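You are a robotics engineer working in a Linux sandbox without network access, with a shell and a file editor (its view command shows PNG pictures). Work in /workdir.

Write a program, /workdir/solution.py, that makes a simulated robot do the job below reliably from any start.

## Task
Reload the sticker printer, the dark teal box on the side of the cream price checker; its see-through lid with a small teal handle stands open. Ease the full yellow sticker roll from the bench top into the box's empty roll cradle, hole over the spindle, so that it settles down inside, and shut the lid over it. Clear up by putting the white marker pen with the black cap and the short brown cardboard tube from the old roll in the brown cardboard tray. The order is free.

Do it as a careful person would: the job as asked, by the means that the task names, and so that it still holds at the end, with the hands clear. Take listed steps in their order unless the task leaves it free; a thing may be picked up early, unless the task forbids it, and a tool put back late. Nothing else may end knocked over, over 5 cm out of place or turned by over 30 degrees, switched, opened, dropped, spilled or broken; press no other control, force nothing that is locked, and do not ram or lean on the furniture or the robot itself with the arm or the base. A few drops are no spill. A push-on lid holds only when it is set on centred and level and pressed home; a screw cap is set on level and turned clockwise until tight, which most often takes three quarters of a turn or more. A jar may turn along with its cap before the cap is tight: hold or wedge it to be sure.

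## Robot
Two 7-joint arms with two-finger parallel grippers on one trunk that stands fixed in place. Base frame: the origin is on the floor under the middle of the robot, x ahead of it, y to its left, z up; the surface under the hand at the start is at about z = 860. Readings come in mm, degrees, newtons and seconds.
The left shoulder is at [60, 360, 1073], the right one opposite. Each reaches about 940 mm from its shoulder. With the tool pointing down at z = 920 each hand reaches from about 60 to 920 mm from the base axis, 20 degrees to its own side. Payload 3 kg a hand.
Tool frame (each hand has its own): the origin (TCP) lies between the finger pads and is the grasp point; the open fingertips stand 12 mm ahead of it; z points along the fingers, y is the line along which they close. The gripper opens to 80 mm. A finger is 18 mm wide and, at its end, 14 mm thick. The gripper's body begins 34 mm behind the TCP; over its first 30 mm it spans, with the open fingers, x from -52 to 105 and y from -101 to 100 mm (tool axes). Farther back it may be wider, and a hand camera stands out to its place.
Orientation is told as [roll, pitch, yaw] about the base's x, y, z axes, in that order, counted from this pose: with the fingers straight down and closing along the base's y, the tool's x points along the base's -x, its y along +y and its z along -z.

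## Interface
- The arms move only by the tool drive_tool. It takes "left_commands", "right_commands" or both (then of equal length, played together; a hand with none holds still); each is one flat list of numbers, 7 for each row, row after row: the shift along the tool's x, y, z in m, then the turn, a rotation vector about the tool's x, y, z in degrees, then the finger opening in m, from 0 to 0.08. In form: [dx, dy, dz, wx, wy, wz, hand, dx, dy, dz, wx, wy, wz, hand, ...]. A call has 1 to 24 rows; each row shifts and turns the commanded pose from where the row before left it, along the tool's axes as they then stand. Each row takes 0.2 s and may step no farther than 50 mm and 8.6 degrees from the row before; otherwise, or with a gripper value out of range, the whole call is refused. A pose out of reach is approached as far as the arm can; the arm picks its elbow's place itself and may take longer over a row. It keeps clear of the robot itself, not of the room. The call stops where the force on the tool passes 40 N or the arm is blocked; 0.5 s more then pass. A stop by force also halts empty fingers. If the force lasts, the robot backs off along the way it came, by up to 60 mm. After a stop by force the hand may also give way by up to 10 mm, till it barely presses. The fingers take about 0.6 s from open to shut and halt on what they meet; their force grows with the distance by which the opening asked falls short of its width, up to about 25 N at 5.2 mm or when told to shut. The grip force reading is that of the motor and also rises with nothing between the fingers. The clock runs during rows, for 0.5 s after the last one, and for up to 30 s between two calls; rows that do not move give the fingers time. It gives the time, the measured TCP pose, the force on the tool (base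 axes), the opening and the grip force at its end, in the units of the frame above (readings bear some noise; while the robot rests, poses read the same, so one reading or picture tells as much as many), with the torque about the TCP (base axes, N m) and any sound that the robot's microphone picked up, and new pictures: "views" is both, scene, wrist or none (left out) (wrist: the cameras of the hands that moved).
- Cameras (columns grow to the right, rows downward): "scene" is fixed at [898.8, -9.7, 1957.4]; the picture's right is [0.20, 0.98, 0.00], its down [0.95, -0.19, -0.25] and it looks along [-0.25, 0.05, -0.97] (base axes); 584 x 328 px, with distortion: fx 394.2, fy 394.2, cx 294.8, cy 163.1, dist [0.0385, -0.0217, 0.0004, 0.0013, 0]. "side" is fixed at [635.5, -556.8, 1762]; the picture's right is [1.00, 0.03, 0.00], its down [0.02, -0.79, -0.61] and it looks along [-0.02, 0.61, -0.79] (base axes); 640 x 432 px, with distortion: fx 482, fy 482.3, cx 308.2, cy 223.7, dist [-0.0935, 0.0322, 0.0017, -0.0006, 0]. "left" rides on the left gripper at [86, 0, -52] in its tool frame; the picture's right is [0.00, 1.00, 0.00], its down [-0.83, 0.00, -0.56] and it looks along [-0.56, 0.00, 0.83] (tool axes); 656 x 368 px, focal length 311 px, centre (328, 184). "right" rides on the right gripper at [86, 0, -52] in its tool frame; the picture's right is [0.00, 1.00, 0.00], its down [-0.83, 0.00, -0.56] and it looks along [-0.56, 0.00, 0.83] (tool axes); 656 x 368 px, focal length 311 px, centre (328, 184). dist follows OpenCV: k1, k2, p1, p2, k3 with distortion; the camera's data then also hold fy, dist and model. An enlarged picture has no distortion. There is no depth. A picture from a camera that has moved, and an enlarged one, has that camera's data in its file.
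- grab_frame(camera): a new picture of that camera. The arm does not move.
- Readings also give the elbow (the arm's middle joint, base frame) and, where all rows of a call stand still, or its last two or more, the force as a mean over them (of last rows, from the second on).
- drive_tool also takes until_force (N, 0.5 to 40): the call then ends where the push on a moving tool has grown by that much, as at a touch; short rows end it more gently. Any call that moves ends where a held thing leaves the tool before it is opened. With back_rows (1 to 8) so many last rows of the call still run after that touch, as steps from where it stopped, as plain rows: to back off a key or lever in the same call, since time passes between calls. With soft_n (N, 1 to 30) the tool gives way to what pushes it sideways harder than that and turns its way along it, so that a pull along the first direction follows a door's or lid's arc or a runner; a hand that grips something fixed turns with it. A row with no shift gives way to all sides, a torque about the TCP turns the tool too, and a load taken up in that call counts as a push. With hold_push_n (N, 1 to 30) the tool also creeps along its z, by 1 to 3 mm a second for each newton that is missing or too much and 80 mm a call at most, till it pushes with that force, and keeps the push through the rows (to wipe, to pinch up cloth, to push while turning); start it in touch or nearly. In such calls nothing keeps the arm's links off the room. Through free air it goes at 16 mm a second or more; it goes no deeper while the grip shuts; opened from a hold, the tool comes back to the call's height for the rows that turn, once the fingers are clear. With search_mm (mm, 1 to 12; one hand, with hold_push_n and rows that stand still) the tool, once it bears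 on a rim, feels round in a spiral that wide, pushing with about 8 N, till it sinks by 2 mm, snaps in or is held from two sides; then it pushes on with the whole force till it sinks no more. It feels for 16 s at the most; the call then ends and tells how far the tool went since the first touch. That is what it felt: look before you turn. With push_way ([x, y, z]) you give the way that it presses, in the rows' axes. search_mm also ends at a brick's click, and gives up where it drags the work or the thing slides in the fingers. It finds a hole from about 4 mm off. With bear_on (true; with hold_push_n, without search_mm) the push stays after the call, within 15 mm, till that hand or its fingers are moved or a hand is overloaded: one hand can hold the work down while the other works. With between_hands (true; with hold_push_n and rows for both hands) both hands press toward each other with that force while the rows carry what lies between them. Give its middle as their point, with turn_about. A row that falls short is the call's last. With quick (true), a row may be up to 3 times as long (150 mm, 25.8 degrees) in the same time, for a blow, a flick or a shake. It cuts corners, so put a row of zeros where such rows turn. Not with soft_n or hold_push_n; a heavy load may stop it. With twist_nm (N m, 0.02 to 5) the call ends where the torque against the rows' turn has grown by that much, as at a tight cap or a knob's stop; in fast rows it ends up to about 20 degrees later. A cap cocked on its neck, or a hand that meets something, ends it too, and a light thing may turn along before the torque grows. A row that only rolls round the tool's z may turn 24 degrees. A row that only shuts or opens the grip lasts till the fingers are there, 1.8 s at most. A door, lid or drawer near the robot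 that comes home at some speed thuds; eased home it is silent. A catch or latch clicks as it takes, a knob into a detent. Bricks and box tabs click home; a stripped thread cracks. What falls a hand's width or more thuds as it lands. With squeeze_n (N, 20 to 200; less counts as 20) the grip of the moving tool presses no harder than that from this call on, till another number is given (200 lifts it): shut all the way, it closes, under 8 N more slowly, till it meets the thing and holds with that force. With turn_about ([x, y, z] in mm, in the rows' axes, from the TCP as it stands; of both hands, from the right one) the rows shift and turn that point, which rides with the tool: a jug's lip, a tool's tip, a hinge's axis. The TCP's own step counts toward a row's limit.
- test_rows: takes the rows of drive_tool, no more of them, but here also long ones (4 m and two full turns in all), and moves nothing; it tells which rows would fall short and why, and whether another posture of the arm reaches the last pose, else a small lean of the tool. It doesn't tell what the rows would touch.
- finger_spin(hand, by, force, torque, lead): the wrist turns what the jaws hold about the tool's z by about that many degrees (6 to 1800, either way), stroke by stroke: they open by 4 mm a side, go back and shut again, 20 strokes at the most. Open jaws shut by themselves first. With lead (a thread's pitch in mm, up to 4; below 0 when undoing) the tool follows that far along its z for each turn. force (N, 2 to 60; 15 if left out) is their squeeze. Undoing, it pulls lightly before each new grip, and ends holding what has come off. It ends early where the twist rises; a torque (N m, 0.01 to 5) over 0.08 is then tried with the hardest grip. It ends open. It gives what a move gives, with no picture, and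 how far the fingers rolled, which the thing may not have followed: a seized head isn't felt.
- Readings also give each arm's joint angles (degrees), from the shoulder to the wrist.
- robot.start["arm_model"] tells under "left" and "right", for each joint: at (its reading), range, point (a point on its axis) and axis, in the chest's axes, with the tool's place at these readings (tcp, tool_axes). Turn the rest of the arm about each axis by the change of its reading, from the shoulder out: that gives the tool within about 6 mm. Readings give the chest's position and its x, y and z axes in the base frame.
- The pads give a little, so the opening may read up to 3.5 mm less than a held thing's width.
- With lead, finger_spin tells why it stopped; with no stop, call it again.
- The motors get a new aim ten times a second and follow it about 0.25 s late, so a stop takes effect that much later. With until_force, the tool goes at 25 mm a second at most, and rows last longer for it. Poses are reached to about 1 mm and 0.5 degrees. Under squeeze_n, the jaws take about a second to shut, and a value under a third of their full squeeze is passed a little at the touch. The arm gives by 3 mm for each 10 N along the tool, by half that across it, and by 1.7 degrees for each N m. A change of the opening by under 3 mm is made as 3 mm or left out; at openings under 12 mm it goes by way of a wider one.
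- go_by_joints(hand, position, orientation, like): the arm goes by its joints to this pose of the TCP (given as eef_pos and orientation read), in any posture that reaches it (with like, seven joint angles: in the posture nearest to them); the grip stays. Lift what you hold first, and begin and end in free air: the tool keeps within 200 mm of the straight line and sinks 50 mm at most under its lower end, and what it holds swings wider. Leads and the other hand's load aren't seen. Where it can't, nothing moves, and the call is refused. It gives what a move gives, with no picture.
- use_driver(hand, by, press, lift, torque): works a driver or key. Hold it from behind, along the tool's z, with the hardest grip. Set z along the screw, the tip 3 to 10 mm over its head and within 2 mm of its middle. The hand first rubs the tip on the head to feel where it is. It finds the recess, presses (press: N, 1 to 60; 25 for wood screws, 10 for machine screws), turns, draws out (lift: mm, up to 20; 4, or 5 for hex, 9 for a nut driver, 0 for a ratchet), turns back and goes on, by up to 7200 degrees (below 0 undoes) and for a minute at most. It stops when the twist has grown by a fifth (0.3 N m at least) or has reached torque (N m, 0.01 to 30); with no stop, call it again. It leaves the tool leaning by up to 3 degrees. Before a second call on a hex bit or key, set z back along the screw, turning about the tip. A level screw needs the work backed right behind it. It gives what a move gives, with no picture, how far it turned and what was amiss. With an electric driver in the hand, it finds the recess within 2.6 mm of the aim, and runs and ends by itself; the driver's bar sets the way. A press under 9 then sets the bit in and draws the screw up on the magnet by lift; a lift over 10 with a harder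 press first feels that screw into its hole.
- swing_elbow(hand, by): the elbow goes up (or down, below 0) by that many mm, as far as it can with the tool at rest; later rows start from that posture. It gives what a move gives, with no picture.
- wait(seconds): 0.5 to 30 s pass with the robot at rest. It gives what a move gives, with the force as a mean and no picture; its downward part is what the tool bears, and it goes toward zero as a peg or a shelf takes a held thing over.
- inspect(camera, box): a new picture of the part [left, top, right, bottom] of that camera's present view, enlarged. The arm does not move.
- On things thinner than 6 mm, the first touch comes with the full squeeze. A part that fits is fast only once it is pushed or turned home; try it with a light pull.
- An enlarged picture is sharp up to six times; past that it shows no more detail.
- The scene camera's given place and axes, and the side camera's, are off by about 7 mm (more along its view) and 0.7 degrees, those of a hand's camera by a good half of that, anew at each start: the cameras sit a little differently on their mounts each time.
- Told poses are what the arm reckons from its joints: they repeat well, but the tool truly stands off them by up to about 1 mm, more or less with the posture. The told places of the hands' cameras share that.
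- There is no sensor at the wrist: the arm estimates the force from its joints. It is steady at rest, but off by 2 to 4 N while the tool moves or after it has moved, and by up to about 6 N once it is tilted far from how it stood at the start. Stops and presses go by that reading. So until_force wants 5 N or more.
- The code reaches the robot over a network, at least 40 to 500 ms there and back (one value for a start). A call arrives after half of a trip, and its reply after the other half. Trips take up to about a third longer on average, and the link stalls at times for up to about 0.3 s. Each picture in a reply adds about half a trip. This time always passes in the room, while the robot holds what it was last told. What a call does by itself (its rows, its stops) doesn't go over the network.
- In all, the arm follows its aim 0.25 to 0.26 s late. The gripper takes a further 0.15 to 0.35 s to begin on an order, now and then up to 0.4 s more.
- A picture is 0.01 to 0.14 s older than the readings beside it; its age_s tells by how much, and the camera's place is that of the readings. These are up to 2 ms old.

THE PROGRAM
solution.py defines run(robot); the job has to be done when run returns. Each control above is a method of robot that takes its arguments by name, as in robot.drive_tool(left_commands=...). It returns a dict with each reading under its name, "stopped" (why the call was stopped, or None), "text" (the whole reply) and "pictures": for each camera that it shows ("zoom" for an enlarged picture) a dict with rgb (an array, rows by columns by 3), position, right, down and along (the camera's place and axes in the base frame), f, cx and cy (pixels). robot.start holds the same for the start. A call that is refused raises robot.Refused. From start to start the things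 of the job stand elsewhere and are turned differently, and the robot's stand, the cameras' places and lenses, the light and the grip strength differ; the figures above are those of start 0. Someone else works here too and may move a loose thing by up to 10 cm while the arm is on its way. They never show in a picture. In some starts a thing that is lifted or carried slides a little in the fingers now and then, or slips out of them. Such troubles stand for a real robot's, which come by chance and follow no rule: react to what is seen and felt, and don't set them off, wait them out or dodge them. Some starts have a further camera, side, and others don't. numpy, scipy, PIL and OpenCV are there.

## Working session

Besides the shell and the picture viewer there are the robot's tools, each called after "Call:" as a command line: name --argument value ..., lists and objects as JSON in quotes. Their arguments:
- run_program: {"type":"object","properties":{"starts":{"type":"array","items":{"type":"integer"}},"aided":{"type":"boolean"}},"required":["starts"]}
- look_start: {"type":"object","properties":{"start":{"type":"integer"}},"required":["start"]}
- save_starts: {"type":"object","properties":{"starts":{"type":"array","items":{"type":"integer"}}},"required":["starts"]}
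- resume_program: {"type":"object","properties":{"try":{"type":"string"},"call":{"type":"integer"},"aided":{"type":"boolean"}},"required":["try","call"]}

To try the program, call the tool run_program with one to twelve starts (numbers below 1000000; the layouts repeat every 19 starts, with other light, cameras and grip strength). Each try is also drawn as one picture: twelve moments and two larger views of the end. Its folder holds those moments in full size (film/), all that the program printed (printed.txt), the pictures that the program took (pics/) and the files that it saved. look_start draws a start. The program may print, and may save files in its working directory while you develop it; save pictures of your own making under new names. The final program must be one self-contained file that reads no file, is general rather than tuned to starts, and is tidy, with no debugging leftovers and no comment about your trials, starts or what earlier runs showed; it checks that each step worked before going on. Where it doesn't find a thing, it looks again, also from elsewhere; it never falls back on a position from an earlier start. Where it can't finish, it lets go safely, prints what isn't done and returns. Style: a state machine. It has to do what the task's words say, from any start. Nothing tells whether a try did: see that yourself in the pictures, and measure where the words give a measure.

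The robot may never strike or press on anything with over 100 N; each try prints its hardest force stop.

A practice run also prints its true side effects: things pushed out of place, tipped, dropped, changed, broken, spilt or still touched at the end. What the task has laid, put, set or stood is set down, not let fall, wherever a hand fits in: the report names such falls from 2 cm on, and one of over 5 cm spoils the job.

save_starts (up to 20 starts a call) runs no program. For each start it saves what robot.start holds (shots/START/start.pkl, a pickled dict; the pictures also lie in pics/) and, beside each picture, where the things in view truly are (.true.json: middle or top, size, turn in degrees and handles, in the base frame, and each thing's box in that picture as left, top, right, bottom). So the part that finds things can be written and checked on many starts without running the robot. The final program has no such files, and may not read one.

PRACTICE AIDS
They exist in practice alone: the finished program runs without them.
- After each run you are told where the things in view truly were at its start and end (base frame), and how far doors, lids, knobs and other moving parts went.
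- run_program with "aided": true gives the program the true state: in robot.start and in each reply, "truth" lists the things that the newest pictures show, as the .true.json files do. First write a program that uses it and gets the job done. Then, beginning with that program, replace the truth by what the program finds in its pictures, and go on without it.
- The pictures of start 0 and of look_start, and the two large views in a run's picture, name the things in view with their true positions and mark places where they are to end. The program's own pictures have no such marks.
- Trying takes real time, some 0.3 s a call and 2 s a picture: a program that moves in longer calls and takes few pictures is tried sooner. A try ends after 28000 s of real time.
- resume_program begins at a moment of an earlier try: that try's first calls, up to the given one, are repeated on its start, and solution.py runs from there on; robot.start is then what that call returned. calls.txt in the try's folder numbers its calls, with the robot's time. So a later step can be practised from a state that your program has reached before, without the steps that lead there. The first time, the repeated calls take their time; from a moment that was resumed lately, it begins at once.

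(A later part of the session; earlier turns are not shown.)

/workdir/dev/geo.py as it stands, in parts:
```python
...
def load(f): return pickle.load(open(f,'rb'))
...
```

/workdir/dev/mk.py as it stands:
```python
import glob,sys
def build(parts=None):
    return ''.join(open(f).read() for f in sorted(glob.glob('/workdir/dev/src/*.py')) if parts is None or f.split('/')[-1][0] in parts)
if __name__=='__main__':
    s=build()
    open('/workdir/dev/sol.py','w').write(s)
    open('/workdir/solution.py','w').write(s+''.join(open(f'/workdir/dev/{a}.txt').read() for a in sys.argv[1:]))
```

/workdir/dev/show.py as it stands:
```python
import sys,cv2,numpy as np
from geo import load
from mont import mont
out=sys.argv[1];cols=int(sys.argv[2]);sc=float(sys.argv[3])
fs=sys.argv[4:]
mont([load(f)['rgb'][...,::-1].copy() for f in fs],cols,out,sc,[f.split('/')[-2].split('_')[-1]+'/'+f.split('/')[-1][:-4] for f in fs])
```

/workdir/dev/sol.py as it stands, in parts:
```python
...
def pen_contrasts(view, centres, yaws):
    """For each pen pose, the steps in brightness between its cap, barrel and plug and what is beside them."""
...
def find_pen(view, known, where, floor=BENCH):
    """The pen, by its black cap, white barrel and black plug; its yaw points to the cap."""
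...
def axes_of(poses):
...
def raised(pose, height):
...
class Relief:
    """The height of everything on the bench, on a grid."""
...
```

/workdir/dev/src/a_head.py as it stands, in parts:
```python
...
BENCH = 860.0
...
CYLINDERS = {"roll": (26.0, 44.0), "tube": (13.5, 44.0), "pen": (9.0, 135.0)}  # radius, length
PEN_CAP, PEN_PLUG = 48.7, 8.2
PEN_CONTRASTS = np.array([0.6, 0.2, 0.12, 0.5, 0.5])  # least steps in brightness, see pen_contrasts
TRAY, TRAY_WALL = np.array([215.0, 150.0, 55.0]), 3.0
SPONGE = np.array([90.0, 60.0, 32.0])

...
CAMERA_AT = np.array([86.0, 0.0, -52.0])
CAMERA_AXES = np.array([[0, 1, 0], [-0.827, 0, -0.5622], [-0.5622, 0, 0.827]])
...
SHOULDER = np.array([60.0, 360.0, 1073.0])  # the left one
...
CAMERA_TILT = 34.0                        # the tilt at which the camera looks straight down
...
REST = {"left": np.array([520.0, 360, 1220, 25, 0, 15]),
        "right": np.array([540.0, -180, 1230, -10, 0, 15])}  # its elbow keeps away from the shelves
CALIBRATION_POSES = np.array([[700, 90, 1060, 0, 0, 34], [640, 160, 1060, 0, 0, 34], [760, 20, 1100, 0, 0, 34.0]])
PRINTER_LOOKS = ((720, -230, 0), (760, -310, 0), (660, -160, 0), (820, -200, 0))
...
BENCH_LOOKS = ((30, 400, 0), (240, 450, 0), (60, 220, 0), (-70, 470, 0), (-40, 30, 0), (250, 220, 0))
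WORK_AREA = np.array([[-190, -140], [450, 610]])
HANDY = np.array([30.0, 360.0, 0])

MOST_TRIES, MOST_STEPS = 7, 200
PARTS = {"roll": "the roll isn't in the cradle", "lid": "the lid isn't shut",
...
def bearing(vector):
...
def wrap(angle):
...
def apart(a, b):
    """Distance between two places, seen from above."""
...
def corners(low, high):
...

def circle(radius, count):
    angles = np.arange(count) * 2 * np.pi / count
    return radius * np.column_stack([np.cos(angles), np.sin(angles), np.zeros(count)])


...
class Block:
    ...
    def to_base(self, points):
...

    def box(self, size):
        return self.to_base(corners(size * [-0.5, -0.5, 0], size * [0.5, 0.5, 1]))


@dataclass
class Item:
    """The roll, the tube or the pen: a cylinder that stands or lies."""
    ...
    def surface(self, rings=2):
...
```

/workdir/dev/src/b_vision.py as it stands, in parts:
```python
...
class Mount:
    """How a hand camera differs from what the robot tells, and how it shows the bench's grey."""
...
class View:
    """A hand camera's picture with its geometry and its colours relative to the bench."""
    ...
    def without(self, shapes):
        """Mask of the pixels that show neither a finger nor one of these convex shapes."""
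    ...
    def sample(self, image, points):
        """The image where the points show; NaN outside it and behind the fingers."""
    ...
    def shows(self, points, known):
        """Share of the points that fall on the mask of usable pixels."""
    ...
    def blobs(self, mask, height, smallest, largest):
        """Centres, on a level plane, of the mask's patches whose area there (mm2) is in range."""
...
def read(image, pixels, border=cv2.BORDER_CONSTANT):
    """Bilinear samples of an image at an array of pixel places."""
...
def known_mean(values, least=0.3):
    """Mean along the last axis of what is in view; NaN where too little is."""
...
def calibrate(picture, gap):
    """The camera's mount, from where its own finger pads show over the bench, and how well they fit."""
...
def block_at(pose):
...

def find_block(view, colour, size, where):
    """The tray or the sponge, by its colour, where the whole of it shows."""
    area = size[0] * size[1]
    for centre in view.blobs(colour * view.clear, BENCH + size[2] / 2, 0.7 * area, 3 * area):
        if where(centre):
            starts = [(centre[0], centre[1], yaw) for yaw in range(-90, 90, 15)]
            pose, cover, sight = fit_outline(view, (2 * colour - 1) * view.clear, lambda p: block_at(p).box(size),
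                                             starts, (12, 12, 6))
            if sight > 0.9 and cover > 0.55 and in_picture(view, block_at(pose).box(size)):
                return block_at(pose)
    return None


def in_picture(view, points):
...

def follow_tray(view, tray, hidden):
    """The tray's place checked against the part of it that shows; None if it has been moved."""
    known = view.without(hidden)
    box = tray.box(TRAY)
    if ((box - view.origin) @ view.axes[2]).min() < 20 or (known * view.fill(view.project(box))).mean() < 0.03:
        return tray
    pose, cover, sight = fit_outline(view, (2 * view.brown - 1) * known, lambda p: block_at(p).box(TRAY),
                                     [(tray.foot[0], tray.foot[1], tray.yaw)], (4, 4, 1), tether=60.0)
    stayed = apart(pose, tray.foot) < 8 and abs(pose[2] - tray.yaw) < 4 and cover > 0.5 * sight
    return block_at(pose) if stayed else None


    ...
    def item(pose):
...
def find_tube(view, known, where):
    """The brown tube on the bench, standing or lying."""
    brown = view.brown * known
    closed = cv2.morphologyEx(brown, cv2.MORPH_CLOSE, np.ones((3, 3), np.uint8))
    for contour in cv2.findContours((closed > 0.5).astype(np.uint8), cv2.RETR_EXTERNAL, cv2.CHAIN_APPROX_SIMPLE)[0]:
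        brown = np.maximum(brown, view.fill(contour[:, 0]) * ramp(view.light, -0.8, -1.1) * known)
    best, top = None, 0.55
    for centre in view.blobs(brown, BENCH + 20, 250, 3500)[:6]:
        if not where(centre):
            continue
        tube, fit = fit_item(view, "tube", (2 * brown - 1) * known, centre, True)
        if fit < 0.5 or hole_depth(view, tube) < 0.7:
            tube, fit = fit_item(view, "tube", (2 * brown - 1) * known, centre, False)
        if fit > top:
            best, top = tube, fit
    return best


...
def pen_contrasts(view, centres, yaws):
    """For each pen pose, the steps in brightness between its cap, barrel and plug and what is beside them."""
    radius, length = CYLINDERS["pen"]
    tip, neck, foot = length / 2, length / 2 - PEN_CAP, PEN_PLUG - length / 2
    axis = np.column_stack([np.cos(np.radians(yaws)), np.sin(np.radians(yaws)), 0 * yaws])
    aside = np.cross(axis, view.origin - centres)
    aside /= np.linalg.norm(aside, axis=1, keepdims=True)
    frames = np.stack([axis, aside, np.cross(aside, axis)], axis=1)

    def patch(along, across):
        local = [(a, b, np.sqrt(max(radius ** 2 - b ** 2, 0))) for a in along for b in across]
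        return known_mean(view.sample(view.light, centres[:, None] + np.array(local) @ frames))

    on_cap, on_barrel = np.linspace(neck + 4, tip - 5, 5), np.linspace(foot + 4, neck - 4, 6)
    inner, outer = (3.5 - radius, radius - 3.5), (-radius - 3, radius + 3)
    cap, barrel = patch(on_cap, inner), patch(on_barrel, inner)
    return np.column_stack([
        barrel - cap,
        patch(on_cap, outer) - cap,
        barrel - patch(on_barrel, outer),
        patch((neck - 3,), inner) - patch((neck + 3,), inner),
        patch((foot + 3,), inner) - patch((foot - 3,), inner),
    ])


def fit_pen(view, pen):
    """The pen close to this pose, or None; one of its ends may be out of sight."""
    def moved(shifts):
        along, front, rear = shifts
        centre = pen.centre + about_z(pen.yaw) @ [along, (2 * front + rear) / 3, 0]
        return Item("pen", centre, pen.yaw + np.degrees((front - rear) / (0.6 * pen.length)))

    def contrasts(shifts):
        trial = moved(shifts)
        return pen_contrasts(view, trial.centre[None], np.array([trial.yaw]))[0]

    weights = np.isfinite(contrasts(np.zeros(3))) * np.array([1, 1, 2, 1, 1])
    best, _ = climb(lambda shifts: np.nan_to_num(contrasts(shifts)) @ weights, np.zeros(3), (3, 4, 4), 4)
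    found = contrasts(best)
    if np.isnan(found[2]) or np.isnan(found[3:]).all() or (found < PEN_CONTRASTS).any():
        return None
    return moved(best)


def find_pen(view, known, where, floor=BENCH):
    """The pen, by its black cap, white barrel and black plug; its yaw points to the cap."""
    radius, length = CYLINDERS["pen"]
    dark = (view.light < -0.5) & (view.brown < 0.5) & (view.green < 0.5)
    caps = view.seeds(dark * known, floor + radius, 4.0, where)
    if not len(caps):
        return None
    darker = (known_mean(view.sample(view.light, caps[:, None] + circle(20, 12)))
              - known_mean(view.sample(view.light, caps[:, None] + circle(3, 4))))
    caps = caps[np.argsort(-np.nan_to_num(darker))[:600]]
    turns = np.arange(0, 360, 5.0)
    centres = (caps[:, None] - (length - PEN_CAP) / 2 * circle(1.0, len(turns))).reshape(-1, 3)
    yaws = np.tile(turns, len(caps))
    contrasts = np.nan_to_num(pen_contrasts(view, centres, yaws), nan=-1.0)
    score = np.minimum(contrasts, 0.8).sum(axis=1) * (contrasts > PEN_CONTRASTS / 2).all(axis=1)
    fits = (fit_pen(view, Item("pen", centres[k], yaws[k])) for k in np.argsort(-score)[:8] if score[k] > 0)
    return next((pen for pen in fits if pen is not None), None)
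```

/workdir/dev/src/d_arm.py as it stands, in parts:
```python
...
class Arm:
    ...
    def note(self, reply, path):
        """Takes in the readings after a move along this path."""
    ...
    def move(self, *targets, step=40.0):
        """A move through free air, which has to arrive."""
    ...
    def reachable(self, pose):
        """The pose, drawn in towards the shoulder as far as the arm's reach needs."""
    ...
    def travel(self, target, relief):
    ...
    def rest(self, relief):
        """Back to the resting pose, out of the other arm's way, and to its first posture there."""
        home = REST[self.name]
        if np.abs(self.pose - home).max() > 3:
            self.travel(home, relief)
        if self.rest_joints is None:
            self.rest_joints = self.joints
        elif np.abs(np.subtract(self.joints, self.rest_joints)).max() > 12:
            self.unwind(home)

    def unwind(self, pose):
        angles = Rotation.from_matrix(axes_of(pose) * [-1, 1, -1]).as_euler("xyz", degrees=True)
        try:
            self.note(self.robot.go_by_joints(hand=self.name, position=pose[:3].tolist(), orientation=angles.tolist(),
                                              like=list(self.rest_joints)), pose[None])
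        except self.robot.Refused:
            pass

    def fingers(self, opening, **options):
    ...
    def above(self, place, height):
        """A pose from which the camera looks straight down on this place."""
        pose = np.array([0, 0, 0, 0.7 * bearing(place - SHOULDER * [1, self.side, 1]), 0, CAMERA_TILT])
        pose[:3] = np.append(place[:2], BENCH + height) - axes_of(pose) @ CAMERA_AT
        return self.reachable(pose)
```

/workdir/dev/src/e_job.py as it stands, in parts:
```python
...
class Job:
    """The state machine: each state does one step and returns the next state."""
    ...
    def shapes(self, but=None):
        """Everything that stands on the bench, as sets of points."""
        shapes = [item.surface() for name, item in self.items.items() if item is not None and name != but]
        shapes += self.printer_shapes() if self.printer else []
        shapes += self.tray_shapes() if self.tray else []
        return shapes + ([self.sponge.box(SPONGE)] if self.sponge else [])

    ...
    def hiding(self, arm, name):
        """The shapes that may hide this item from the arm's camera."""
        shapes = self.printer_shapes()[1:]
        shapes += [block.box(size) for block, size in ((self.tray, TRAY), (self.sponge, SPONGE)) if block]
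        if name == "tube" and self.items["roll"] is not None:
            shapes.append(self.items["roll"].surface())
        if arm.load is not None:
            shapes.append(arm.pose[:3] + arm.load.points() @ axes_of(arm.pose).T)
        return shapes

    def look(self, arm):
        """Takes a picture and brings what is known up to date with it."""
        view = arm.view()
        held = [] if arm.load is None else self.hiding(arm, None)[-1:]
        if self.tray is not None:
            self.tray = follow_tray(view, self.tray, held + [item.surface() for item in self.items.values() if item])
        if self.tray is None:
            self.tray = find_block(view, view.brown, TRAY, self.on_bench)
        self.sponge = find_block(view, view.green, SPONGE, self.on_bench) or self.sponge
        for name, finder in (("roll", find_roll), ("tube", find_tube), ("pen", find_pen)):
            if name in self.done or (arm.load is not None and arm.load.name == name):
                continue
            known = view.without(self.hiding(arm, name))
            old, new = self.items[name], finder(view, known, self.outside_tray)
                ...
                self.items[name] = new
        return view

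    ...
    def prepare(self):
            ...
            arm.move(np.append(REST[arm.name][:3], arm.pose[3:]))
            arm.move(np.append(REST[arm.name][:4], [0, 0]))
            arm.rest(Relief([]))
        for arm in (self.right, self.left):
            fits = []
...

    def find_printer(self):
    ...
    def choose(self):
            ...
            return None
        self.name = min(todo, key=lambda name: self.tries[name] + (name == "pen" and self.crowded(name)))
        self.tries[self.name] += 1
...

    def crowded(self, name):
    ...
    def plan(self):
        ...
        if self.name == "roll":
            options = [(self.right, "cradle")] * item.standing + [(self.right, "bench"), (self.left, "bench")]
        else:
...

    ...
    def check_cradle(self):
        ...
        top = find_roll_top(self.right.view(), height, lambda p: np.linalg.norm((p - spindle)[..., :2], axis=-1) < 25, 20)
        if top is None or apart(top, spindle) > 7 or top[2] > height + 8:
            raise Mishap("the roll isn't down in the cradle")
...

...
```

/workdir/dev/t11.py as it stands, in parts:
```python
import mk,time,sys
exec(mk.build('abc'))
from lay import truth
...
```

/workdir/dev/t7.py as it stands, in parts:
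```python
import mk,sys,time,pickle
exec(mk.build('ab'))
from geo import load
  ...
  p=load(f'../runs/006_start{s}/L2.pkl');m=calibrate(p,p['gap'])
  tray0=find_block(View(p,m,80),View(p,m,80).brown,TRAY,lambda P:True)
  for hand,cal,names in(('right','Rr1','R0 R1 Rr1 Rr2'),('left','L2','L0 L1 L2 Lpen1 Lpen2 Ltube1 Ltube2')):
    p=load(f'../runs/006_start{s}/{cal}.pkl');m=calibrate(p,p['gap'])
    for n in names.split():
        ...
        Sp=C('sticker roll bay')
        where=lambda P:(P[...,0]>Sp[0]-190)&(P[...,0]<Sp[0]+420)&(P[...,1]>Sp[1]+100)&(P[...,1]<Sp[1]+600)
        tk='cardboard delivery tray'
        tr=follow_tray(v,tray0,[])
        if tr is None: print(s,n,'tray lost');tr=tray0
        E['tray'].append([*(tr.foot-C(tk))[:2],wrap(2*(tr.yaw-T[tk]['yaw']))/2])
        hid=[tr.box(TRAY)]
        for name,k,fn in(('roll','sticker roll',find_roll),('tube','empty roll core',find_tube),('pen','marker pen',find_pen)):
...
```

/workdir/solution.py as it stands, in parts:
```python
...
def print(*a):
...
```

```bash
cd /workdir/dev; python3 lg.py 008_start0 -m | grep -E "mv l|STATE" | sed -e 's/err \[[^]]*\]//; s/F \[[^]]*\]//; s/gap [0-9.]*//' | cut -c1-110 | grep -v -E "roll" | tail -42; python3 -c "
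import pickle
M=pickle.load(open('/workdir/shots/0/start.pkl','rb'))['arm_model']
print(M['left']['range'],M['right']['range'])"
```

```text
 mv l t 71.6 [857.9 171.9 955 0 0 15 ]    E 315 J [4, 52, 16, 62, -20, 53, -158] 
STATE check_tray pen
 mv l t 73.0 [850.1 155.6 1068.8 -10 0 34 ]    E 334 J [0, 36, 19, 81, -24, 32, -161] 
STATE choose pen
STATE aim tube
 mv l t 77.7 [439.9 -46.7 1018.8 -32.1 0 34 ]    E 306 J [14, -3, 30, 142, -37, 9, -133] 
STATE search tube
 mv l t 80.8 [656.5 182.4 1108.8 -11.4 0 34 ]    E 338 J [9, -1, 7, 127, -8, 20, -168] 
STATE aim tube
 mv l t 82.8 [634.8 283.7 1018.8 -5.2 0 34 ]    E 349 J [4, 1, 2, 140, -8, 5, -170] 
STATE plan tube
STATE approach tube
 mv l t 84.6 [676.5 279.5 942 -10 0 25 ]    E 348 J [1, 15, 6, 129, -2, 11, -182] 
 mv l t 86.6 [676.5 279.5 982 -10 0 25 ]    E 349 J [0, 11, 7, 128, -1, 16, -182] 
STATE recover tube
 mv l t 88.5 [676.5 279.5 1032 -10 0 25 ]    E 349 J [0, 6, 8, 126, 0, 23, -183] 
 mv l t 89.3 [676.5 279.5 1032 -10 0 25 ]    E 349 J [0, 6, 8, 126, 0, 23, -183] 
STATE choose tube
 mv l t 92.2 [520 360 1220 25 0 15]    E 347 J [-4, -27, 6, 128, -4, 65, -153] 
 mv l t 93.8 [520 360 1220 25 0 15]    E 407 J [21, -27, -15, 127, -16, 67, -143] 
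STATE aim tube
 mv l t 152.4 [580.4 297.9 1018.8 -4.7 0 34 ]    E 375 J [25, -8, -22, 150, -26, 4, -157] 
STATE plan tube
STATE approach tube
 mv l t 154.9 [623.3 293.9 942 -10 0 30 ]    E 330 J [16, 9, -4, 140, 32, 0, -210] 
 mv l t 155.8 [623.3 293.9 942 -10 0 30 ]    E 330 J [18, 9, -6, 141, 29, 1, -208] 
STATE take tube
 mv l t 158.5 [623.2 294.5 938 -10 0 30 ]    E 333 J [13, 9, -2, 141, 27, 0, -206] 
 mv l t 159.3 [623.2 294.5 938 -10 0 30 ]    E 338 J [9, 9, 1, 142, 22, -1, -202] 
 mv l t 161.6 [623.2 294.5 897 -10 0 30 ]    E 346 J [-1, 16, 10, 142, 16, -8, -199] 
 mv l t 163.3 [623.2 294.5 897 -10 0 30 ]    E 346 J [-1, 16, 10, 142, 16, -8, -199] 
 mv l t 164.7 [623.2 294.5 922 -10 0 30 ]    E 352 J [-2, 12, 9, 142, 4, -4, -188] 
STATE set_down tube
 mv l t 168.1 [879.1 124.3 945.1 -30 0 30 ]    E 307 J [6, 53, 13, 68, -3, 31, -196] 
 mv l t 171.2 [879.1 124.3 900.1 -30 0 30 ]    E 302 J [8, 57, 12, 68, -2, 28, -197] stopped in row 6 (left ha
 mv l t 172.5 [877.9 123.4 901.1 -30.1 0.3 30.1]    E 302 J [8, 57, 12, 68, -2, 28, -197] 
 mv l t 173.9 [877.9 123.4 961.1 -30.1 0.3 30.1]    E 306 J [7, 52, 12, 68, -2, 32, -196] 
 mv l t 174.8 [877.9 123.4 961.1 -30.1 0.3 30.1]    E 304 J [7, 51, 12, 68, -2, 32, -196] 
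STATE check_tray tube
 mv l t 176.3 [860.4 155.9 1068.8 -9.9 0 34 ]    E 299 J [13, 37, 2, 78, -7, 32, -171] 
STATE choose tube
 mv l t 180.0 [520 360 1220 25 0 15]    E 384 J [11, -26, -7, 127, -12, 67, -147] 
[[-164.0, 164.0], [-99.0, 99.0], [-164.0, 164.0], [6.0, 174.0], [-164.0, 164.0], [-33.0, 179.0], [-209.0, 119.0]] [[-164.0, 164.0], [-99.0, 99.0], [-164.0, 164.0], [6.0, 174.0], [-164.0, 164.0], [-33.0, 179.0], [-209.0, 119.0]]
```

```bash
cd /workdir/dev; cat > ed.py <<'E'
def sub(f,*pairs):
    p=f'/workdir/dev/src/{f}' if not f.startswith('/') else f;s=open(p).read()
    for a,b in zip(pairs[::2],pairs[1::2]):
        assert s.count(a)==1,(s.count(a),a)
        s=s.replace(a,b)
    open(p,'w').write(s)
E
cat > e1.py <<'E'
from ed import sub
sub('a_head.py',
'WORK_AREA = np.array([[-190, -140], [450, 610]])','WORK_AREA = np.array([[-162, -140], [450, 590]])',
'MOST_TRIES, MOST_STEPS = 7, 200','MOST_TRIES, MOST_STEPS = 8, 250',
'''CALIBRATION_POSES''','''ALOFT = 1150.0  # a TCP height from which the arm may swing by its joints
CALIBRATION_POSES''')
sub('b_vision.py',
'''def find_block(view, colour, size, where):''','''def find_block(view, colour, known, size, where):''',
'''    for centre in view.blobs(colour * view.clear, BENCH + size[2] / 2, 0.7 * area, 3 * area):''',
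'''    for centre in view.blobs(colour * known, BENCH + size[2] / 2, 0.7 * area, 3 * area):''',
'''(2 * colour - 1) * view.clear, lambda p: block_at(p).box(size),''','''(2 * colour - 1) * known, lambda p: block_at(p).box(size),''',
'''if sight > 0.9 and cover > 0.55 and in_picture''','''if sight > 0.8 and cover > 0.6 * sight and in_picture''',
'''def follow_tray(view, tray, hidden):
    """The tray's place checked against the part of it that shows; None if it has been moved."""
    known = view.without(hidden)
    box = tray.box(TRAY)''','''def tray_was_moved(view, known, tray):
    """Whether the part of the tray that should show tells against its place."""
    box = tray.box(TRAY)''',
'''.mean() < 0.03:
        return tray''','''.mean() < 0.03:
        return False''',
'''    stayed = apart(pose, tray.foot) < 8 and abs(pose[2] - tray.yaw) < 4 and cover > 0.5 * sight
    return block_at(pose) if stayed else None''','''    return apart(pose, tray.foot) > 10 or abs(pose[2] - tray.yaw) > 4 or cover < 0.5 * sight''',
'''        if fit > top:
            best, top = tube, fit''','''        if fit > top and known_mean(view.sample(view.brown, tube.surface(5))) > 0.3:
            best, top = tube, fit''',
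'''    return next((pen for pen in fits if pen is not None), None)''','''    return next((pen for pen in fits if pen is not None and where(pen.centre)), None)''')
sub('d_arm.py',
'''        """Back to the resting pose, out of the other arm's way, and to its first posture there."""
        home = REST[self.name]
        if np.abs(self.pose - home).max() > 3:
            self.travel(home, relief)
        if self.rest_joints is None:
            self.rest_joints = self.joints
        elif np.abs(np.subtract(self.joints, self.rest_joints)).max() > 12:
            self.unwind(home)

    def unwind(self, pose):
        angles = Rotation.from_matrix(axes_of(pose) * [-1, 1, -1]).as_euler("xyz", degrees=True)
        try:
            self.note(self.robot.go_by_joints(hand=self.name, position=pose[:3].tolist(), orientation=angles.tolist(),
                                              like=list(self.rest_joints)), pose[None])
        except self.robot.Refused:
            pass
''','''        """Back to the resting pose, out of the other arm's way, and to its first posture there."""
        home = REST[self.name]
        if self.rest_joints is None or np.abs(self.pose - home).max() < 3:
            return
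        if self.pose[2] < ALOFT:
            self.travel(self.reachable(raised(self.pose, ALOFT - self.pose[2])), relief)
        angles = Rotation.from_matrix(axes_of(home) * [-1, 1, -1]).as_euler("xyz", degrees=True)
        try:
            self.note(self.robot.go_by_joints(hand=self.name, position=home[:3].tolist(), orientation=angles.tolist(),
                                              like=list(self.rest_joints)), home[None])
        except self.robot.Refused:
            self.travel(home, relief)
''',
'''        """A pose from which the camera looks straight down on this place."""
        pose = np.array([0, 0, 0, 0.7 * bearing(place - SHOULDER * [1, self.side, 1]), 0, CAMERA_TILT])
        pose[:3] = np.append(place[:2], BENCH + height) - axes_of(pose) @ CAMERA_AT
''','''        """A pose from which the camera looks down on this place from this height."""
        shoulder = SHOULDER * [1, self.side, 1]
        tilt = np.interp(apart(place, shoulder) + height, (800, 950), (18, CAMERA_TILT))
        pose = np.array([0, 0, 0, 0.7 * bearing(place - shoulder), 0, tilt])
        sight = axes_of(pose) @ CAMERA_AXES[2]
        pose[:3] = np.append(place[:2], BENCH) + sight * height / sight[2] - axes_of(pose) @ CAMERA_AT
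''')
sub('e_job.py',
'''        if self.tray is not None:
            self.tray = follow_tray(view, self.tray, held + [item.surface() for item in self.items.values() if item])
        if self.tray is None:
            self.tray = find_block(view, view.brown, TRAY, self.on_bench)
        self.sponge = find_block(view, view.green, SPONGE, self.on_bench) or self.sponge
''','''        known = view.without(held + [item.surface() for item in self.items.values() if item])
        tray = find_block(view, view.brown, known, TRAY, self.on_bench)
        if tray or (self.tray and tray_was_moved(view, known, self.tray)):
            self.tray = tray
        self.sponge = find_block(view, view.green, known, SPONGE, self.on_bench) or self.sponge
''',
'''            arm.move(np.append(REST[arm.name][:4], [0, 0]))
            arm.rest(Relief([]))
''','''            arm.move(np.append(REST[arm.name][:4], [0, 0]), REST[arm.name])
            arm.rest_joints = arm.joints
''',
'self.tries[name] + (name == "pen" and self.crowded(name))','self.tries[name] // 2 + (name == "pen" and self.crowded(name))',
'[(self.right, "cradle")] * item.standing + [','([(self.right, "cradle")] if item.standing else []) + [',
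'top[2] > height + 8','top[2] > height + 13')
E
python3 e1.py; cat > h.py <<'E'
"offline harness: view(run,n) -> View; job with printer set"
import mk,pickle,re,numpy as np
exec(mk.build())
np.set_printoptions(precision=1,suppress=True,linewidth=200)
def view(run,n):
    p=pickle.load(open(f'/workdir/runs/{run}/p{n:02d}.pkl','rb'))
    m=Mount(*p['mount']) if p['mount'] else calibrate(p,p['gap'])[0]
    v=View(p,m,p['gap']);v.pose=p['pose'];v.pic=p;return v
class FakeArm:
    load=None
    def __init__(s,v):s.v=v;s.pose=v.pose
    def view(s):return s.v
def job(run):
    j=Job.__new__(Job);j.tray=j.sponge=None;j.items=dict.fromkeys(CYLINDERS);j.done=set()
    j.printer=find_printer(view(run,2));return j
def know(j): return ' '.join(f'{k}:{v and (v.centre.round(1).tolist(),round(float(v.yaw)),"S" if v.standing else "L")}' for k,v in j.items.items())+f' tray {j.tray and (j.tray.foot[:2].round(1).tolist(),round(float(j.tray.yaw),1))} sp {j.sponge and j.sponge.foot[:2]}'
E
python3 - <<'E'
from h import *
j=job('008_start0')
for n in (4,5,6,7,8,9,12,13,14,15,17,18,22,25):
    j.look(FakeArm(view('008_start0',n)));print(n,know(j))
E
```

```text
4 roll:([739.2, 91.2, 882.0], 0, 'S') tube:None pen:None tray ([898.6, 148.3], 0.0) sp None
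5 roll:([740.6, 90.9, 882.0], 0, 'S') tube:([676.3, 280.1, 882.0], 0, 'S') pen:([875.8, 314.6, 869.0], 327, 'L') tray ([898.6, 148.3], 0.0) sp [606.4   3.9]
6 roll:([740.6, 90.9, 882.0], 0, 'S') tube:([676.3, 280.1, 882.0], 0, 'S') pen:([875.8, 314.6, 869.0], 327, 'L') tray ([898.6, 148.3], 0.0) sp [612.6  11. ]
7 roll:([740.6, 90.9, 882.0], 0, 'S') tube:([676.3, 280.1, 882.0], 0, 'S') pen:([875.8, 314.6, 869.0], 327, 'L') tray ([898.6, 148.3], 0.0) sp [612.6  11. ]
8 roll:([741.0, 90.9, 882.0], 0, 'S') tube:([676.9, 280.2, 882.0], 0, 'S') pen:([875.8, 314.6, 869.0], 327, 'L') tray ([898.6, 148.3], 0.0) sp [606.4   4.3]
9 roll:([741.0, 90.9, 882.0], 0, 'S') tube:([676.9, 280.2, 882.0], 0, 'S') pen:([875.6, 313.7, 869.0], 326, 'L') tray ([898.6, 148.3], 0.0) sp [606.4   4.3]
12 roll:([739.3, 91.0, 882.0], 0, 'S') tube:([676.9, 280.2, 882.0], 0, 'S') pen:None tray ([899.6, 148.2], 0.0) sp [606.4   4.3]
13 roll:([739.3, 91.0, 882.0], 0, 'S') tube:([676.9, 280.2, 882.0], 0, 'S') pen:None tray ([899.6, 148.2], 0.0) sp [612.7   9.8]
14 roll:([740.9, 90.8, 882.0], 0, 'S') tube:([676.9, 279.9, 882.0], 0, 'S') pen:([557.5, -103.7, 869.0], 327, 'L') tray ([899.6, 148.2], 0.0) sp [605.7   1.1]
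15 roll:([741.2, 89.3, 882.0], 0, 'S') tube:([676.5, 279.5, 882.0], 0, 'S') pen:([557.5, -103.7, 869.0], 327, 'L') tray ([899.6, 148.2], 0.0) sp [605.7   1.1]
17 roll:([741.2, 89.3, 882.0], 0, 'S') tube:([622.4, 294.4, 882.0], 0, 'S') pen:([557.5, -103.7, 869.0], 327, 'L') tray ([899.6, 148.2], 0.0) sp [605.7   1.1]
18 roll:([742.5, 91.9, 882.0], 0, 'S') tube:([622.4, 294.4, 882.0], 0, 'S') pen:([557.5, -103.7, 869.0], 327, 'L') tray ([899.6, 148.2], 0.0) sp [605.7   1.1]
22 roll:([742.5, 91.9, 882.0], 0, 'S') tube:([623.3, 293.9, 882.0], 0, 'S') pen:([557.5, -103.7, 869.0], 327, 'L') tray ([899.6, 148.2], 0.0) sp [605.7   1.1]
25 roll:([742.5, 91.9, 882.0], 0, 'S') tube:([623.3, 293.9, 882.0], 0, 'S') pen:([557.5, -103.7, 869.0], 327, 'L') tray ([899.6, 148.7], 0.0) sp [605.7   1.1]
```

```bash
cd /workdir/dev; cat > t12.py <<'E'
from h import *
def stations(v,pen):
    radius,length=CYLINDERS['pen']
    aside=np.cross(pen.axis,v.origin-pen.centre);aside/=np.linalg.norm(aside);up=np.cross(aside,pen.axis)
    out=[]
    for b in(-12,-5.5,5.5,12):
        P=np.array([pen.centre+a*pen.axis+b*aside+np.sqrt(max(81-b*b,0))*up for a in np.linspace(-63,63,15)])
        out.append(v.sample(v.light,P))
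    return np.array(out)
j=job('008_start0')
for n in (5,9,14):
    v=view('008_start0',n);pen=find_pen(v,v.clear,j.on_bench);print(n,pen,pen_contrasts(v,pen.centre[None],np.array([pen.yaw])));print(stations(v,pen))
E
python3 t12.py
```

```text
5 Item(name='pen', centre=array([875.8, 314.6, 869. ]), yaw=np.float64(327.12206590789197), standing=False) [[1.7 0.9 0.7 1.6 1.6]]
[[ 0.1  0.1  0.1  0.  -0.  -0.  -0.  -0.  -0.  -0.1 -0.1 -0.1 -0.1 -0.  -0. ]
 [-0.9  0.5  0.5  0.5  0.5  0.5  0.5  0.5  0.5  0.1 -1.1 -1.1 -1.1 -1.1 -1. ]
 [-1.7  0.1  0.1  0.   0.1  0.   0.1  0.1  0.  -0.3 -1.7 -1.8 -1.8 -1.7 -1.6]
 [-0.7 -0.9 -0.9 -1.  -1.  -0.9 -0.9 -0.9 -0.9 -1.  -0.9 -1.1 -1.1 -1.1 -0.5]]
9 Item(name='pen', centre=array([875.6, 313.7, 869. ]), yaw=np.float64(326.4147106052613), standing=False) [[1.6 1.  0.8 1.6 1.6]]
[[ 0.4 -0.9  0.3 -0.1 -0.1 -0.1 -0.1 -0.2 -0.1 -0.1 -0.1 -0.1 -0.1 -0.1 -0.1]
 [-1.1  0.4  0.4  0.5  0.5  0.5  0.5  0.5  0.5 -0.5 -1.1 -1.1 -1.2 -1.1 -1. ]
 [-1.4  0.2  0.2  0.3  0.3  0.3  0.3  0.2  0.2 -0.6 -1.5 -1.5 -1.5 -1.5 -1.6]
 [-0.6 -0.9 -0.8 -0.7 -0.5 -0.5 -0.5 -0.4 -0.5 -0.5 -0.4 -0.5 -0.5 -0.5 -0.3]]Traceback (most recent call last):
  File "/workdir/dev/t12.py", line 12, in <module>
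    v=view('008_start0',n);pen=find_pen(v,v.clear,j.on_bench);print(n,pen,pen_contrasts(v,pen.centre[None],np.array([pen.yaw])));print(stations(v,pen))
                                                                                          ^^^^^^^^^^
AttributeError: 'NoneType' object has no attribute 'centre'
```

```bash
cd /workdir/dev; sed -i 's/for n in (5,9,14):/for n in (14,):/; s/find_pen(v,v.clear,j.on_bench)/find_pen(v,v.without(j.hiding(FakeArm(v),"pen")),j.on_bench)/' t12.py; python3 t12.py
```

```text
14 Item(name='pen', centre=array([ 557.5, -103.7,  869. ]), yaw=np.float64(327.12206590789197), standing=False) [[0.7 0.2 0.2 0.5 1.1]]
[[ 0.   0.  -0.  -0.   0.  -0.  -0.  -0.  -0.  -0.  -0.1 -0.4 -0.3 -0.6 -0.7]
 [ 0.   0.   0.   0.   0.  -0.  -0.  -0.  -0.1 -0.1  0.1 -0.6 -0.6 -0.6 -0.7]
 [-2.2  0.1  0.  -0.  -0.  -0.   0.   0.  -0.  -0.3 -0.8 -0.6 -0.6 -0.7 -0.7]
 [-2.4 -1.2  0.  -0.   0.  -0.  -0.  -0.  -0.1 -0.1 -0.6 -0.7 -0.7 -0.7 -0.8]]
```

```bash
cd /workdir/dev; cat > e2.py <<'E'
from ed import sub
sub('b_vision.py',
'''        local = [(a, b, np.sqrt(max(radius ** 2 - b ** 2, 0))) for a in along for b in across]
        return known_mean(view.sample(view.light, centres[:, None] + np.array(local) @ frames))
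''','''        local = [(a, b, np.sqrt(max(radius ** 2 - b ** 2, 0))) for a in along for b in across]
        return known_mean(view.sample(view.light, centres[:, None] + np.array(local) @ frames))

    def weakest(steps):
        return np.fmin.reduce(steps)
''',
'''        barrel - cap,
        patch(on_cap, outer) - cap,
        barrel - patch(on_barrel, outer),
        patch((neck - 3,), inner) - patch((neck + 3,), inner),
        patch((foot + 3,), inner) - patch((foot - 3,), inner),
''','''        barrel - cap,
        patch(on_cap, outer) - cap,
        barrel - patch(on_barrel, outer),
        weakest([patch((neck - 4,), (side,)) - patch((neck + 4,), (side,)) for side in inner]),
        weakest([patch((foot + 4,), (side,)) - patch((foot - 4,), (side,)) for side in inner]),
''',
'''def find_block(view, colour, known, size, where):
    """The tray or the sponge, by its colour, where the whole of it shows."""
    area = size[0] * size[1]
    for centre in view.blobs(colour * known, BENCH + size[2] / 2, 0.7 * area, 3 * area):''',
'''def find_block(view, colour, known, shape, where):
    """The tray or the sponge, by the part that has its colour, where the whole of it shows."""
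    area = np.ptp(shape[:, 0]) * np.ptp(shape[:, 1])
    for centre in view.blobs(colour * known, BENCH + shape[:, 2].mean(), 0.7 * area, 3 * area):''',
'lambda p: block_at(p).box(size),','lambda p: block_at(p).to_base(shape),',
'in_picture(view, block_at(pose).box(size))','in_picture(view, block_at(pose).to_base(shape))',
'    box = tray.box(TRAY)\n','    box = tray.to_base(box_of(TRAY))\n',
'lambda p: block_at(p).box(TRAY),','lambda p: block_at(p).to_base(box_of(TRAY)),')
sub('a_head.py',
'''
    def box(self, size):
        return self.to_base(corners(size * [-0.5, -0.5, 0], size * [0.5, 0.5, 1]))
''','',
'''def circle(''','''def box_of(size, base=0.0):
    """Corners of an upright box round the z axis, from this height to its top."""
    return corners((-size[0] / 2, -size[1] / 2, base), size * [0.5, 0.5, 1])


def circle(''',
'SPONGE = np.array([90.0, 60.0, 32.0])','SPONGE, SPONGE_FOAM = np.array([90.0, 60.0, 32.0]), 24.0  # its green pad lies on the foam')
sub('e_job.py',
'[self.sponge.box(SPONGE)]','[self.sponge.to_base(box_of(SPONGE))]',
'[block.box(size) for','[block.to_base(box_of(size)) for',
'known, TRAY, self','known, box_of(TRAY), self',
'known, SPONGE, self','known, box_of(SPONGE, SPONGE_FOAM), self')
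sub('/workdir/dev/t7.py',
"tray0=find_block(View(p,m,80),View(p,m,80).brown,TRAY,lambda P:True)","m=m[0];v=View(p,m,80);tray0=find_block(v,v.brown,v.clear,box_of(TRAY),lambda P:True)",
"{cal}.pkl');m=calibrate(p,p['gap'])","{cal}.pkl');m=calibrate(p,p['gap'])[0]",
"""        tr=follow_tray(v,tray0,[])
        if tr is None: print(s,n,'tray lost');tr=tray0
""","""        tr=find_block(v,v.brown,v.clear,box_of(TRAY),lambda P:True) or tray0
        if tray_was_moved(v,v.clear,tray0): print(s,n,'tray lost')
""","hid=[tr.box(TRAY)]","hid=[tr.to_base(box_of(TRAY))]","Sp[0]-190","Sp[0]-162","exec(mk.build('ab'))","exec(mk.build('abc'))")
E
python3 e2.py; python3 t7.py; python3 - <<'E'
from h import *
j=job('008_start0')
for n in (4,5,6,7,8,9,12,13,14,15,17,18,22,25):
    j.look(FakeArm(view('008_start0',n)));print(n,j.items['pen'] and j.items['pen'].centre,j.sponge and j.sponge.foot)
E
```

```text
1 R0 tube [11.4  7.5  0. ] False sight true 0.59 found 0.52
1 R1 pen [-0.3  5.9  0.5] False sight true 0.66 found 0.5
1 Rr1 pen [-0.8  3.8  0.6] False sight true 0.95 found 0.94
1 L0 tube [10.3 -1.5  0. ] False sight true 0.55 found 0.47
1 Ltube1 pen [0.3 5.1 0.9] False sight true 1.0 found 1.0
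2 Rr2 roll [-11.9  -8.9   0. ] True sight true 1.0 found 1.0
2 Lpen2 pen missed 1.0
9 L2 pen missed 0.84
10 Rr1 tube [-1.4  3.4  0. ] True sight true 0.78 found 0.7
10 L0 pen [-0.7  8.9  0.4] False sight true 1.0 found 1.0
12 R1 tube [-1.9 -3.   0. ] True sight true 1.0 found 1.0
12 L0 pen [-6.2 -1.7 -0.5] False sight true 0.85 found 0.84
12 Lpen2 pen [-17.8 -35.5   0.8] False sight true 1.0 found 0.8
roll 30 [[-1.4, -0.9, -0.1, 0.8, 2.6], [-2.2, -1.9, -0.5, 0.8, 2.2], [0.0, 0.0, 0.0, 0.0, 0.0]]
tube 36 [[-1.7, -1.3, -0.2, 0.6, 2.2], [-2.0, -1.2, 0.6, 1.7, 3.4], [0.0, 0.0, 0.0, 0.0, 0.0]]
pen 22 [[-1.7, -1.0, 0.4, 1.7, 2.5], [-0.1, 0.4, 1.1, 3.0, 3.4], [-0.8, -0.8, -0.2, 0.7, 0.8]]
tray 66 [[-6.7, -1.2, -0.3, 0.8, 2.1], [-2.9, -1.3, -0.2, 1.2, 7.0], [-1.5, -0.4, 0.0, 0.4, 2.2]]
penc 37 [[1.0, 1.2, 1.5, 1.6, 1.8], [0.3, 0.5, 0.9, 1.1, 1.2], [0.4, 0.5, 0.6, 0.8, 1.1], [0.7, 1.0, 1.4, 1.6, 1.8], [0.6, 0.9, 1.4, 1.5, 1.6]]
4 None None
5 [876.4 314.1 869. ] [607.9   7.1 860. ]
6 [876.4 314.1 869. ] [611.2   9.4 860. ]
7 [876.4 314.1 869. ] [611.2   9.4 860. ]
8 [876.4 314.1 869. ] [608.3   6.9 860. ]
9 [876.8 313.4 869. ] [608.3   6.9 860. ]
12 None [608.3   6.9 860. ]
13 None [611.7   9.5 860. ]
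14 None [609.1   6.6 860. ]
15 None [609.1   6.6 860. ]
17 None [609.1   6.6 860. ]
18 None [609.1   6.6 860. ]
22 None [609.1   6.6 860. ]
25 None [609.1   6.6 860. ]
```

```bash
cd /workdir/dev; sed -i 's/PEN_CONTRASTS = np.array(\[0.6, 0.2, 0.12, 0.5, 0.5\])/PEN_CONTRASTS = np.array([0.75, 0.2, 0.15, 0.45, 0.35])/' src/a_head.py; python3 t7.py | grep pen; python3 show.py /tmp/m.png 2 0.8 ../runs/006_start{2,12}/Lpen2.pkl ../runs/006_start9/L2.pkl ../runs/006_start1/Ltube1.pkl
```

```text
1 R1 pen [-0.3  5.9  0.5] False sight true 0.66 found 0.5
1 Rr1 pen [-0.8  3.8  0.6] False sight true 0.95 found 0.94
1 Ltube1 pen [0.3 5.1 0.9] False sight true 1.0 found 1.0
9 L2 pen missed 0.84
10 L0 pen [-0.7  8.9  0.4] False sight true 1.0 found 1.0
12 L0 pen [-6.2 -1.7 -0.5] False sight true 0.85 found 0.84
12 Lpen2 pen [-17.8 -35.5   0.8] False sight true 1.0 found 0.8
pen 23 [[-1.7, -0.9, 0.3, 1.6, 2.5], [-0.1, 0.5, 1.2, 3.0, 3.4], [-0.8, -0.8, -0.1, 0.7, 0.8]]
penc 38 [[1.0, 1.2, 1.5, 1.6, 1.8], [0.3, 0.5, 0.9, 1.1, 1.2], [0.4, 0.5, 0.6, 0.8, 1.1], [0.7, 1.0, 1.4, 1.6, 1.8], [0.6, 0.9, 1.4, 1.5, 1.6]]
```

View /tmp/m.png

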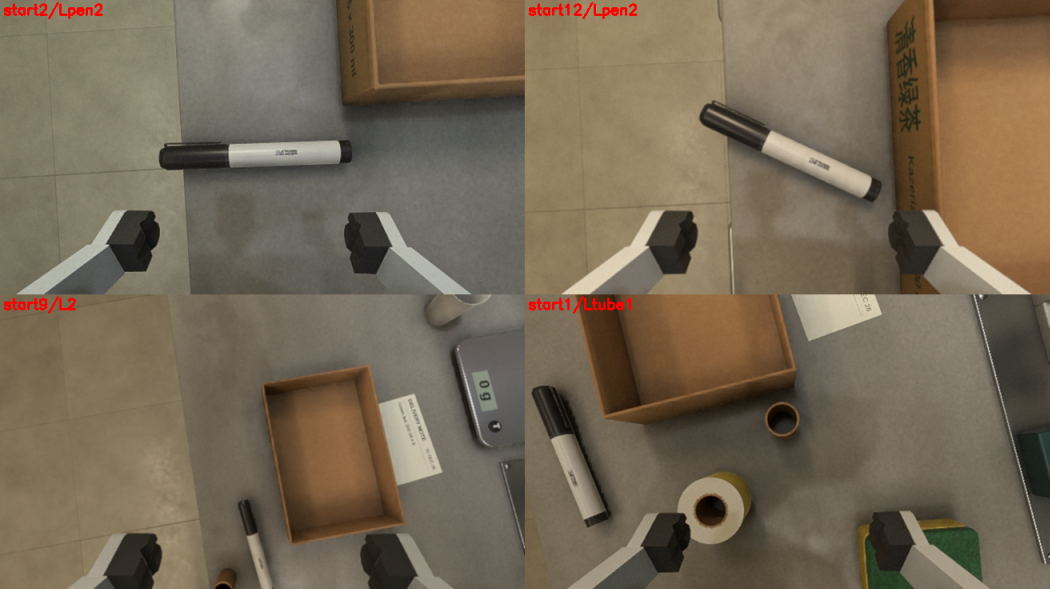

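```bash
cd /workdir/dev; cat > t13.py <<'E'
from h import *
from geo import load
p=load('../runs/006_start12/L2.pkl');m=calibrate(p,p['gap'])[0]
p=load('../runs/006_start12/Lpen2.pkl');v=View(p,m,80);T=p['truth']['marker pen'];print(T['centre'],T['yaw'])
import h
_f=h.fit_pen
def fp(v,pen):
    r=_f(v,pen);print(pen.centre,pen.yaw,pen_contrasts(v,pen.centre[None],np.array([pen.yaw]))[0],r and (r.centre,round(r.yaw),pen_contrasts(v,r.centre[None],np.array([r.yaw]))[0]));return None
h.fit_pen=fp
find_pen(v,v.clear,lambda P:np.ones(P.shape[:-1],bool))
E
python3 t13.py
```

```text
[914.0, 302.0, 869.0] 62.0
[895.2 267.2 869. ] 240.0 [1.1 0.3 0.6 1.3 1.2] (array([895.6, 267.4, 869. ]), 242, array([1.2, 0.3, 0.6, 1.5, 1.5]))
[895.3 268.4 869. ] 240.0 [0.9 0.1 0.6 1.  1.3] (array([896.2, 266.5, 869. ]), 243, array([1.1, 0.3, 0.6, 1.5, 1.5]))
```

```bash
cd /workdir/dev; cat > e3.py <<'E'
from ed import sub
sub('b_vision.py',
'''    contrasts = np.nan_to_num(pen_contrasts(view, centres, yaws), nan=-1.0)
    score = np.minimum(contrasts, 0.8).sum(axis=1) * (contrasts > PEN_CONTRASTS / 2).all(axis=1)
    fits = (fit_pen(view, Item("pen", centres[k], yaws[k])) for k in np.argsort(-score)[:8] if score[k] > 0)
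    return next((pen for pen in fits if pen is not None and where(pen.centre)), None)''',
'''    score, pens = pen_likeness(view, centres, yaws), []
    for _ in range(8):
        best = score.argmax()
        if score[best] > 0:
            pens.append(fit_pen(view, Item("pen", centres[best], yaws[best])))
        score[(np.linalg.norm(centres - centres[best], axis=1) < 8) & (np.abs(wrap(yaws - yaws[best])) < 12)] = 0
    return max((pen for pen in pens if pen is not None and where(pen.centre)), default=None,
               key=lambda pen: pen_likeness(view, pen.centre[None], np.array([pen.yaw]))[0])''',
'''def fit_pen(''','''def pen_likeness(view, centres, yaws):
    contrasts = np.nan_to_num(pen_contrasts(view, centres, yaws))
    return np.clip(contrasts, 0, 1).sum(axis=1) * (contrasts > PEN_CONTRASTS / 2)[:, :3].all(axis=1)


def fit_pen(''')
E
python3 e3.py; python3 t7.py | grep pen; python3 - <<'E'
from h import *
import time
j=job('008_start0')
for n in (4,5,6,7,8,9,12,13,14,15,17,18,22,25):
    t=time.time();j.look(FakeArm(view('008_start0',n)));print(n,j.items['pen'] and j.items['pen'].centre,round(time.time()-t,1),end='; ')
E
```

```text
1 R1 pen [-0.2  5.8  0.8] False sight true 0.66 found 0.5
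1 Rr1 pen [-0.8  3.8  0.6] False sight true 0.95 found 0.94
1 Ltube1 pen [0.3 5.1 0.9] False sight true 1.0 found 1.0
1 Ltube2 pen [-43.   -3.6 -13.4] False sight true 0.45 found 0.47
2 R1 pen [ -1.3 -39.3  -2.2] False sight true 0.58 found 0.8
2 Rr2 pen [-175.1 -107.6   -8.6] False sight true 0.0 found 0.74
9 Lpen2 pen [ 1.1  3.4 -0.2] False sight true 1.0 found 1.0
10 L0 pen [-0.8  8.9  0.5] False sight true 1.0 found 1.0
12 L0 pen [-6.3 -1.6 -0.1] False sight true 0.85 found 0.84
18 L1 pen [-40.9   4.8   1.5] False sight true 0.35 found 0.6
18 Ltube1 pen [-38.    4.8   1.4] False sight true 0.6 found 0.8
pen 25 [[-2.2, -1.3, 0.4, 1.6, 2.8], [-0.7, 0.5, 1.1, 3.0, 3.4], [-2.5, -0.8, 0.0, 0.8, 1.1]]
penc 45 [[0.9, 1.1, 1.4, 1.6, 1.8], [0.2, 0.5, 0.9, 1.1, 1.2], [0.2, 0.5, 0.6, 0.8, 1.1], [0.7, 1.0, 1.4, 1.6, 1.8], [0.5, 0.8, 1.3, 1.5, 1.6]]
4 [876.3 314.4 869. ] 0.7; 5 [876.7 314.1 869. ] 0.7; 6 [876.7 314.1 869. ] 0.5; 7 [876.7 314.1 869. ] 0.5; 8 [876.7 314.1 869. ] 0.7; 9 [876.9 313.5 869. ] 0.5; 12 None 0.6; 13 None 0.4; 14 None 0.6; 15 None 0.4; 17 None 0.4; 18 None 0.6; 22 None 0.1; 25 None 0.4; 
```

```bash
cd /workdir/dev; python3 mk.py dbg
```

```text
(no output)
```

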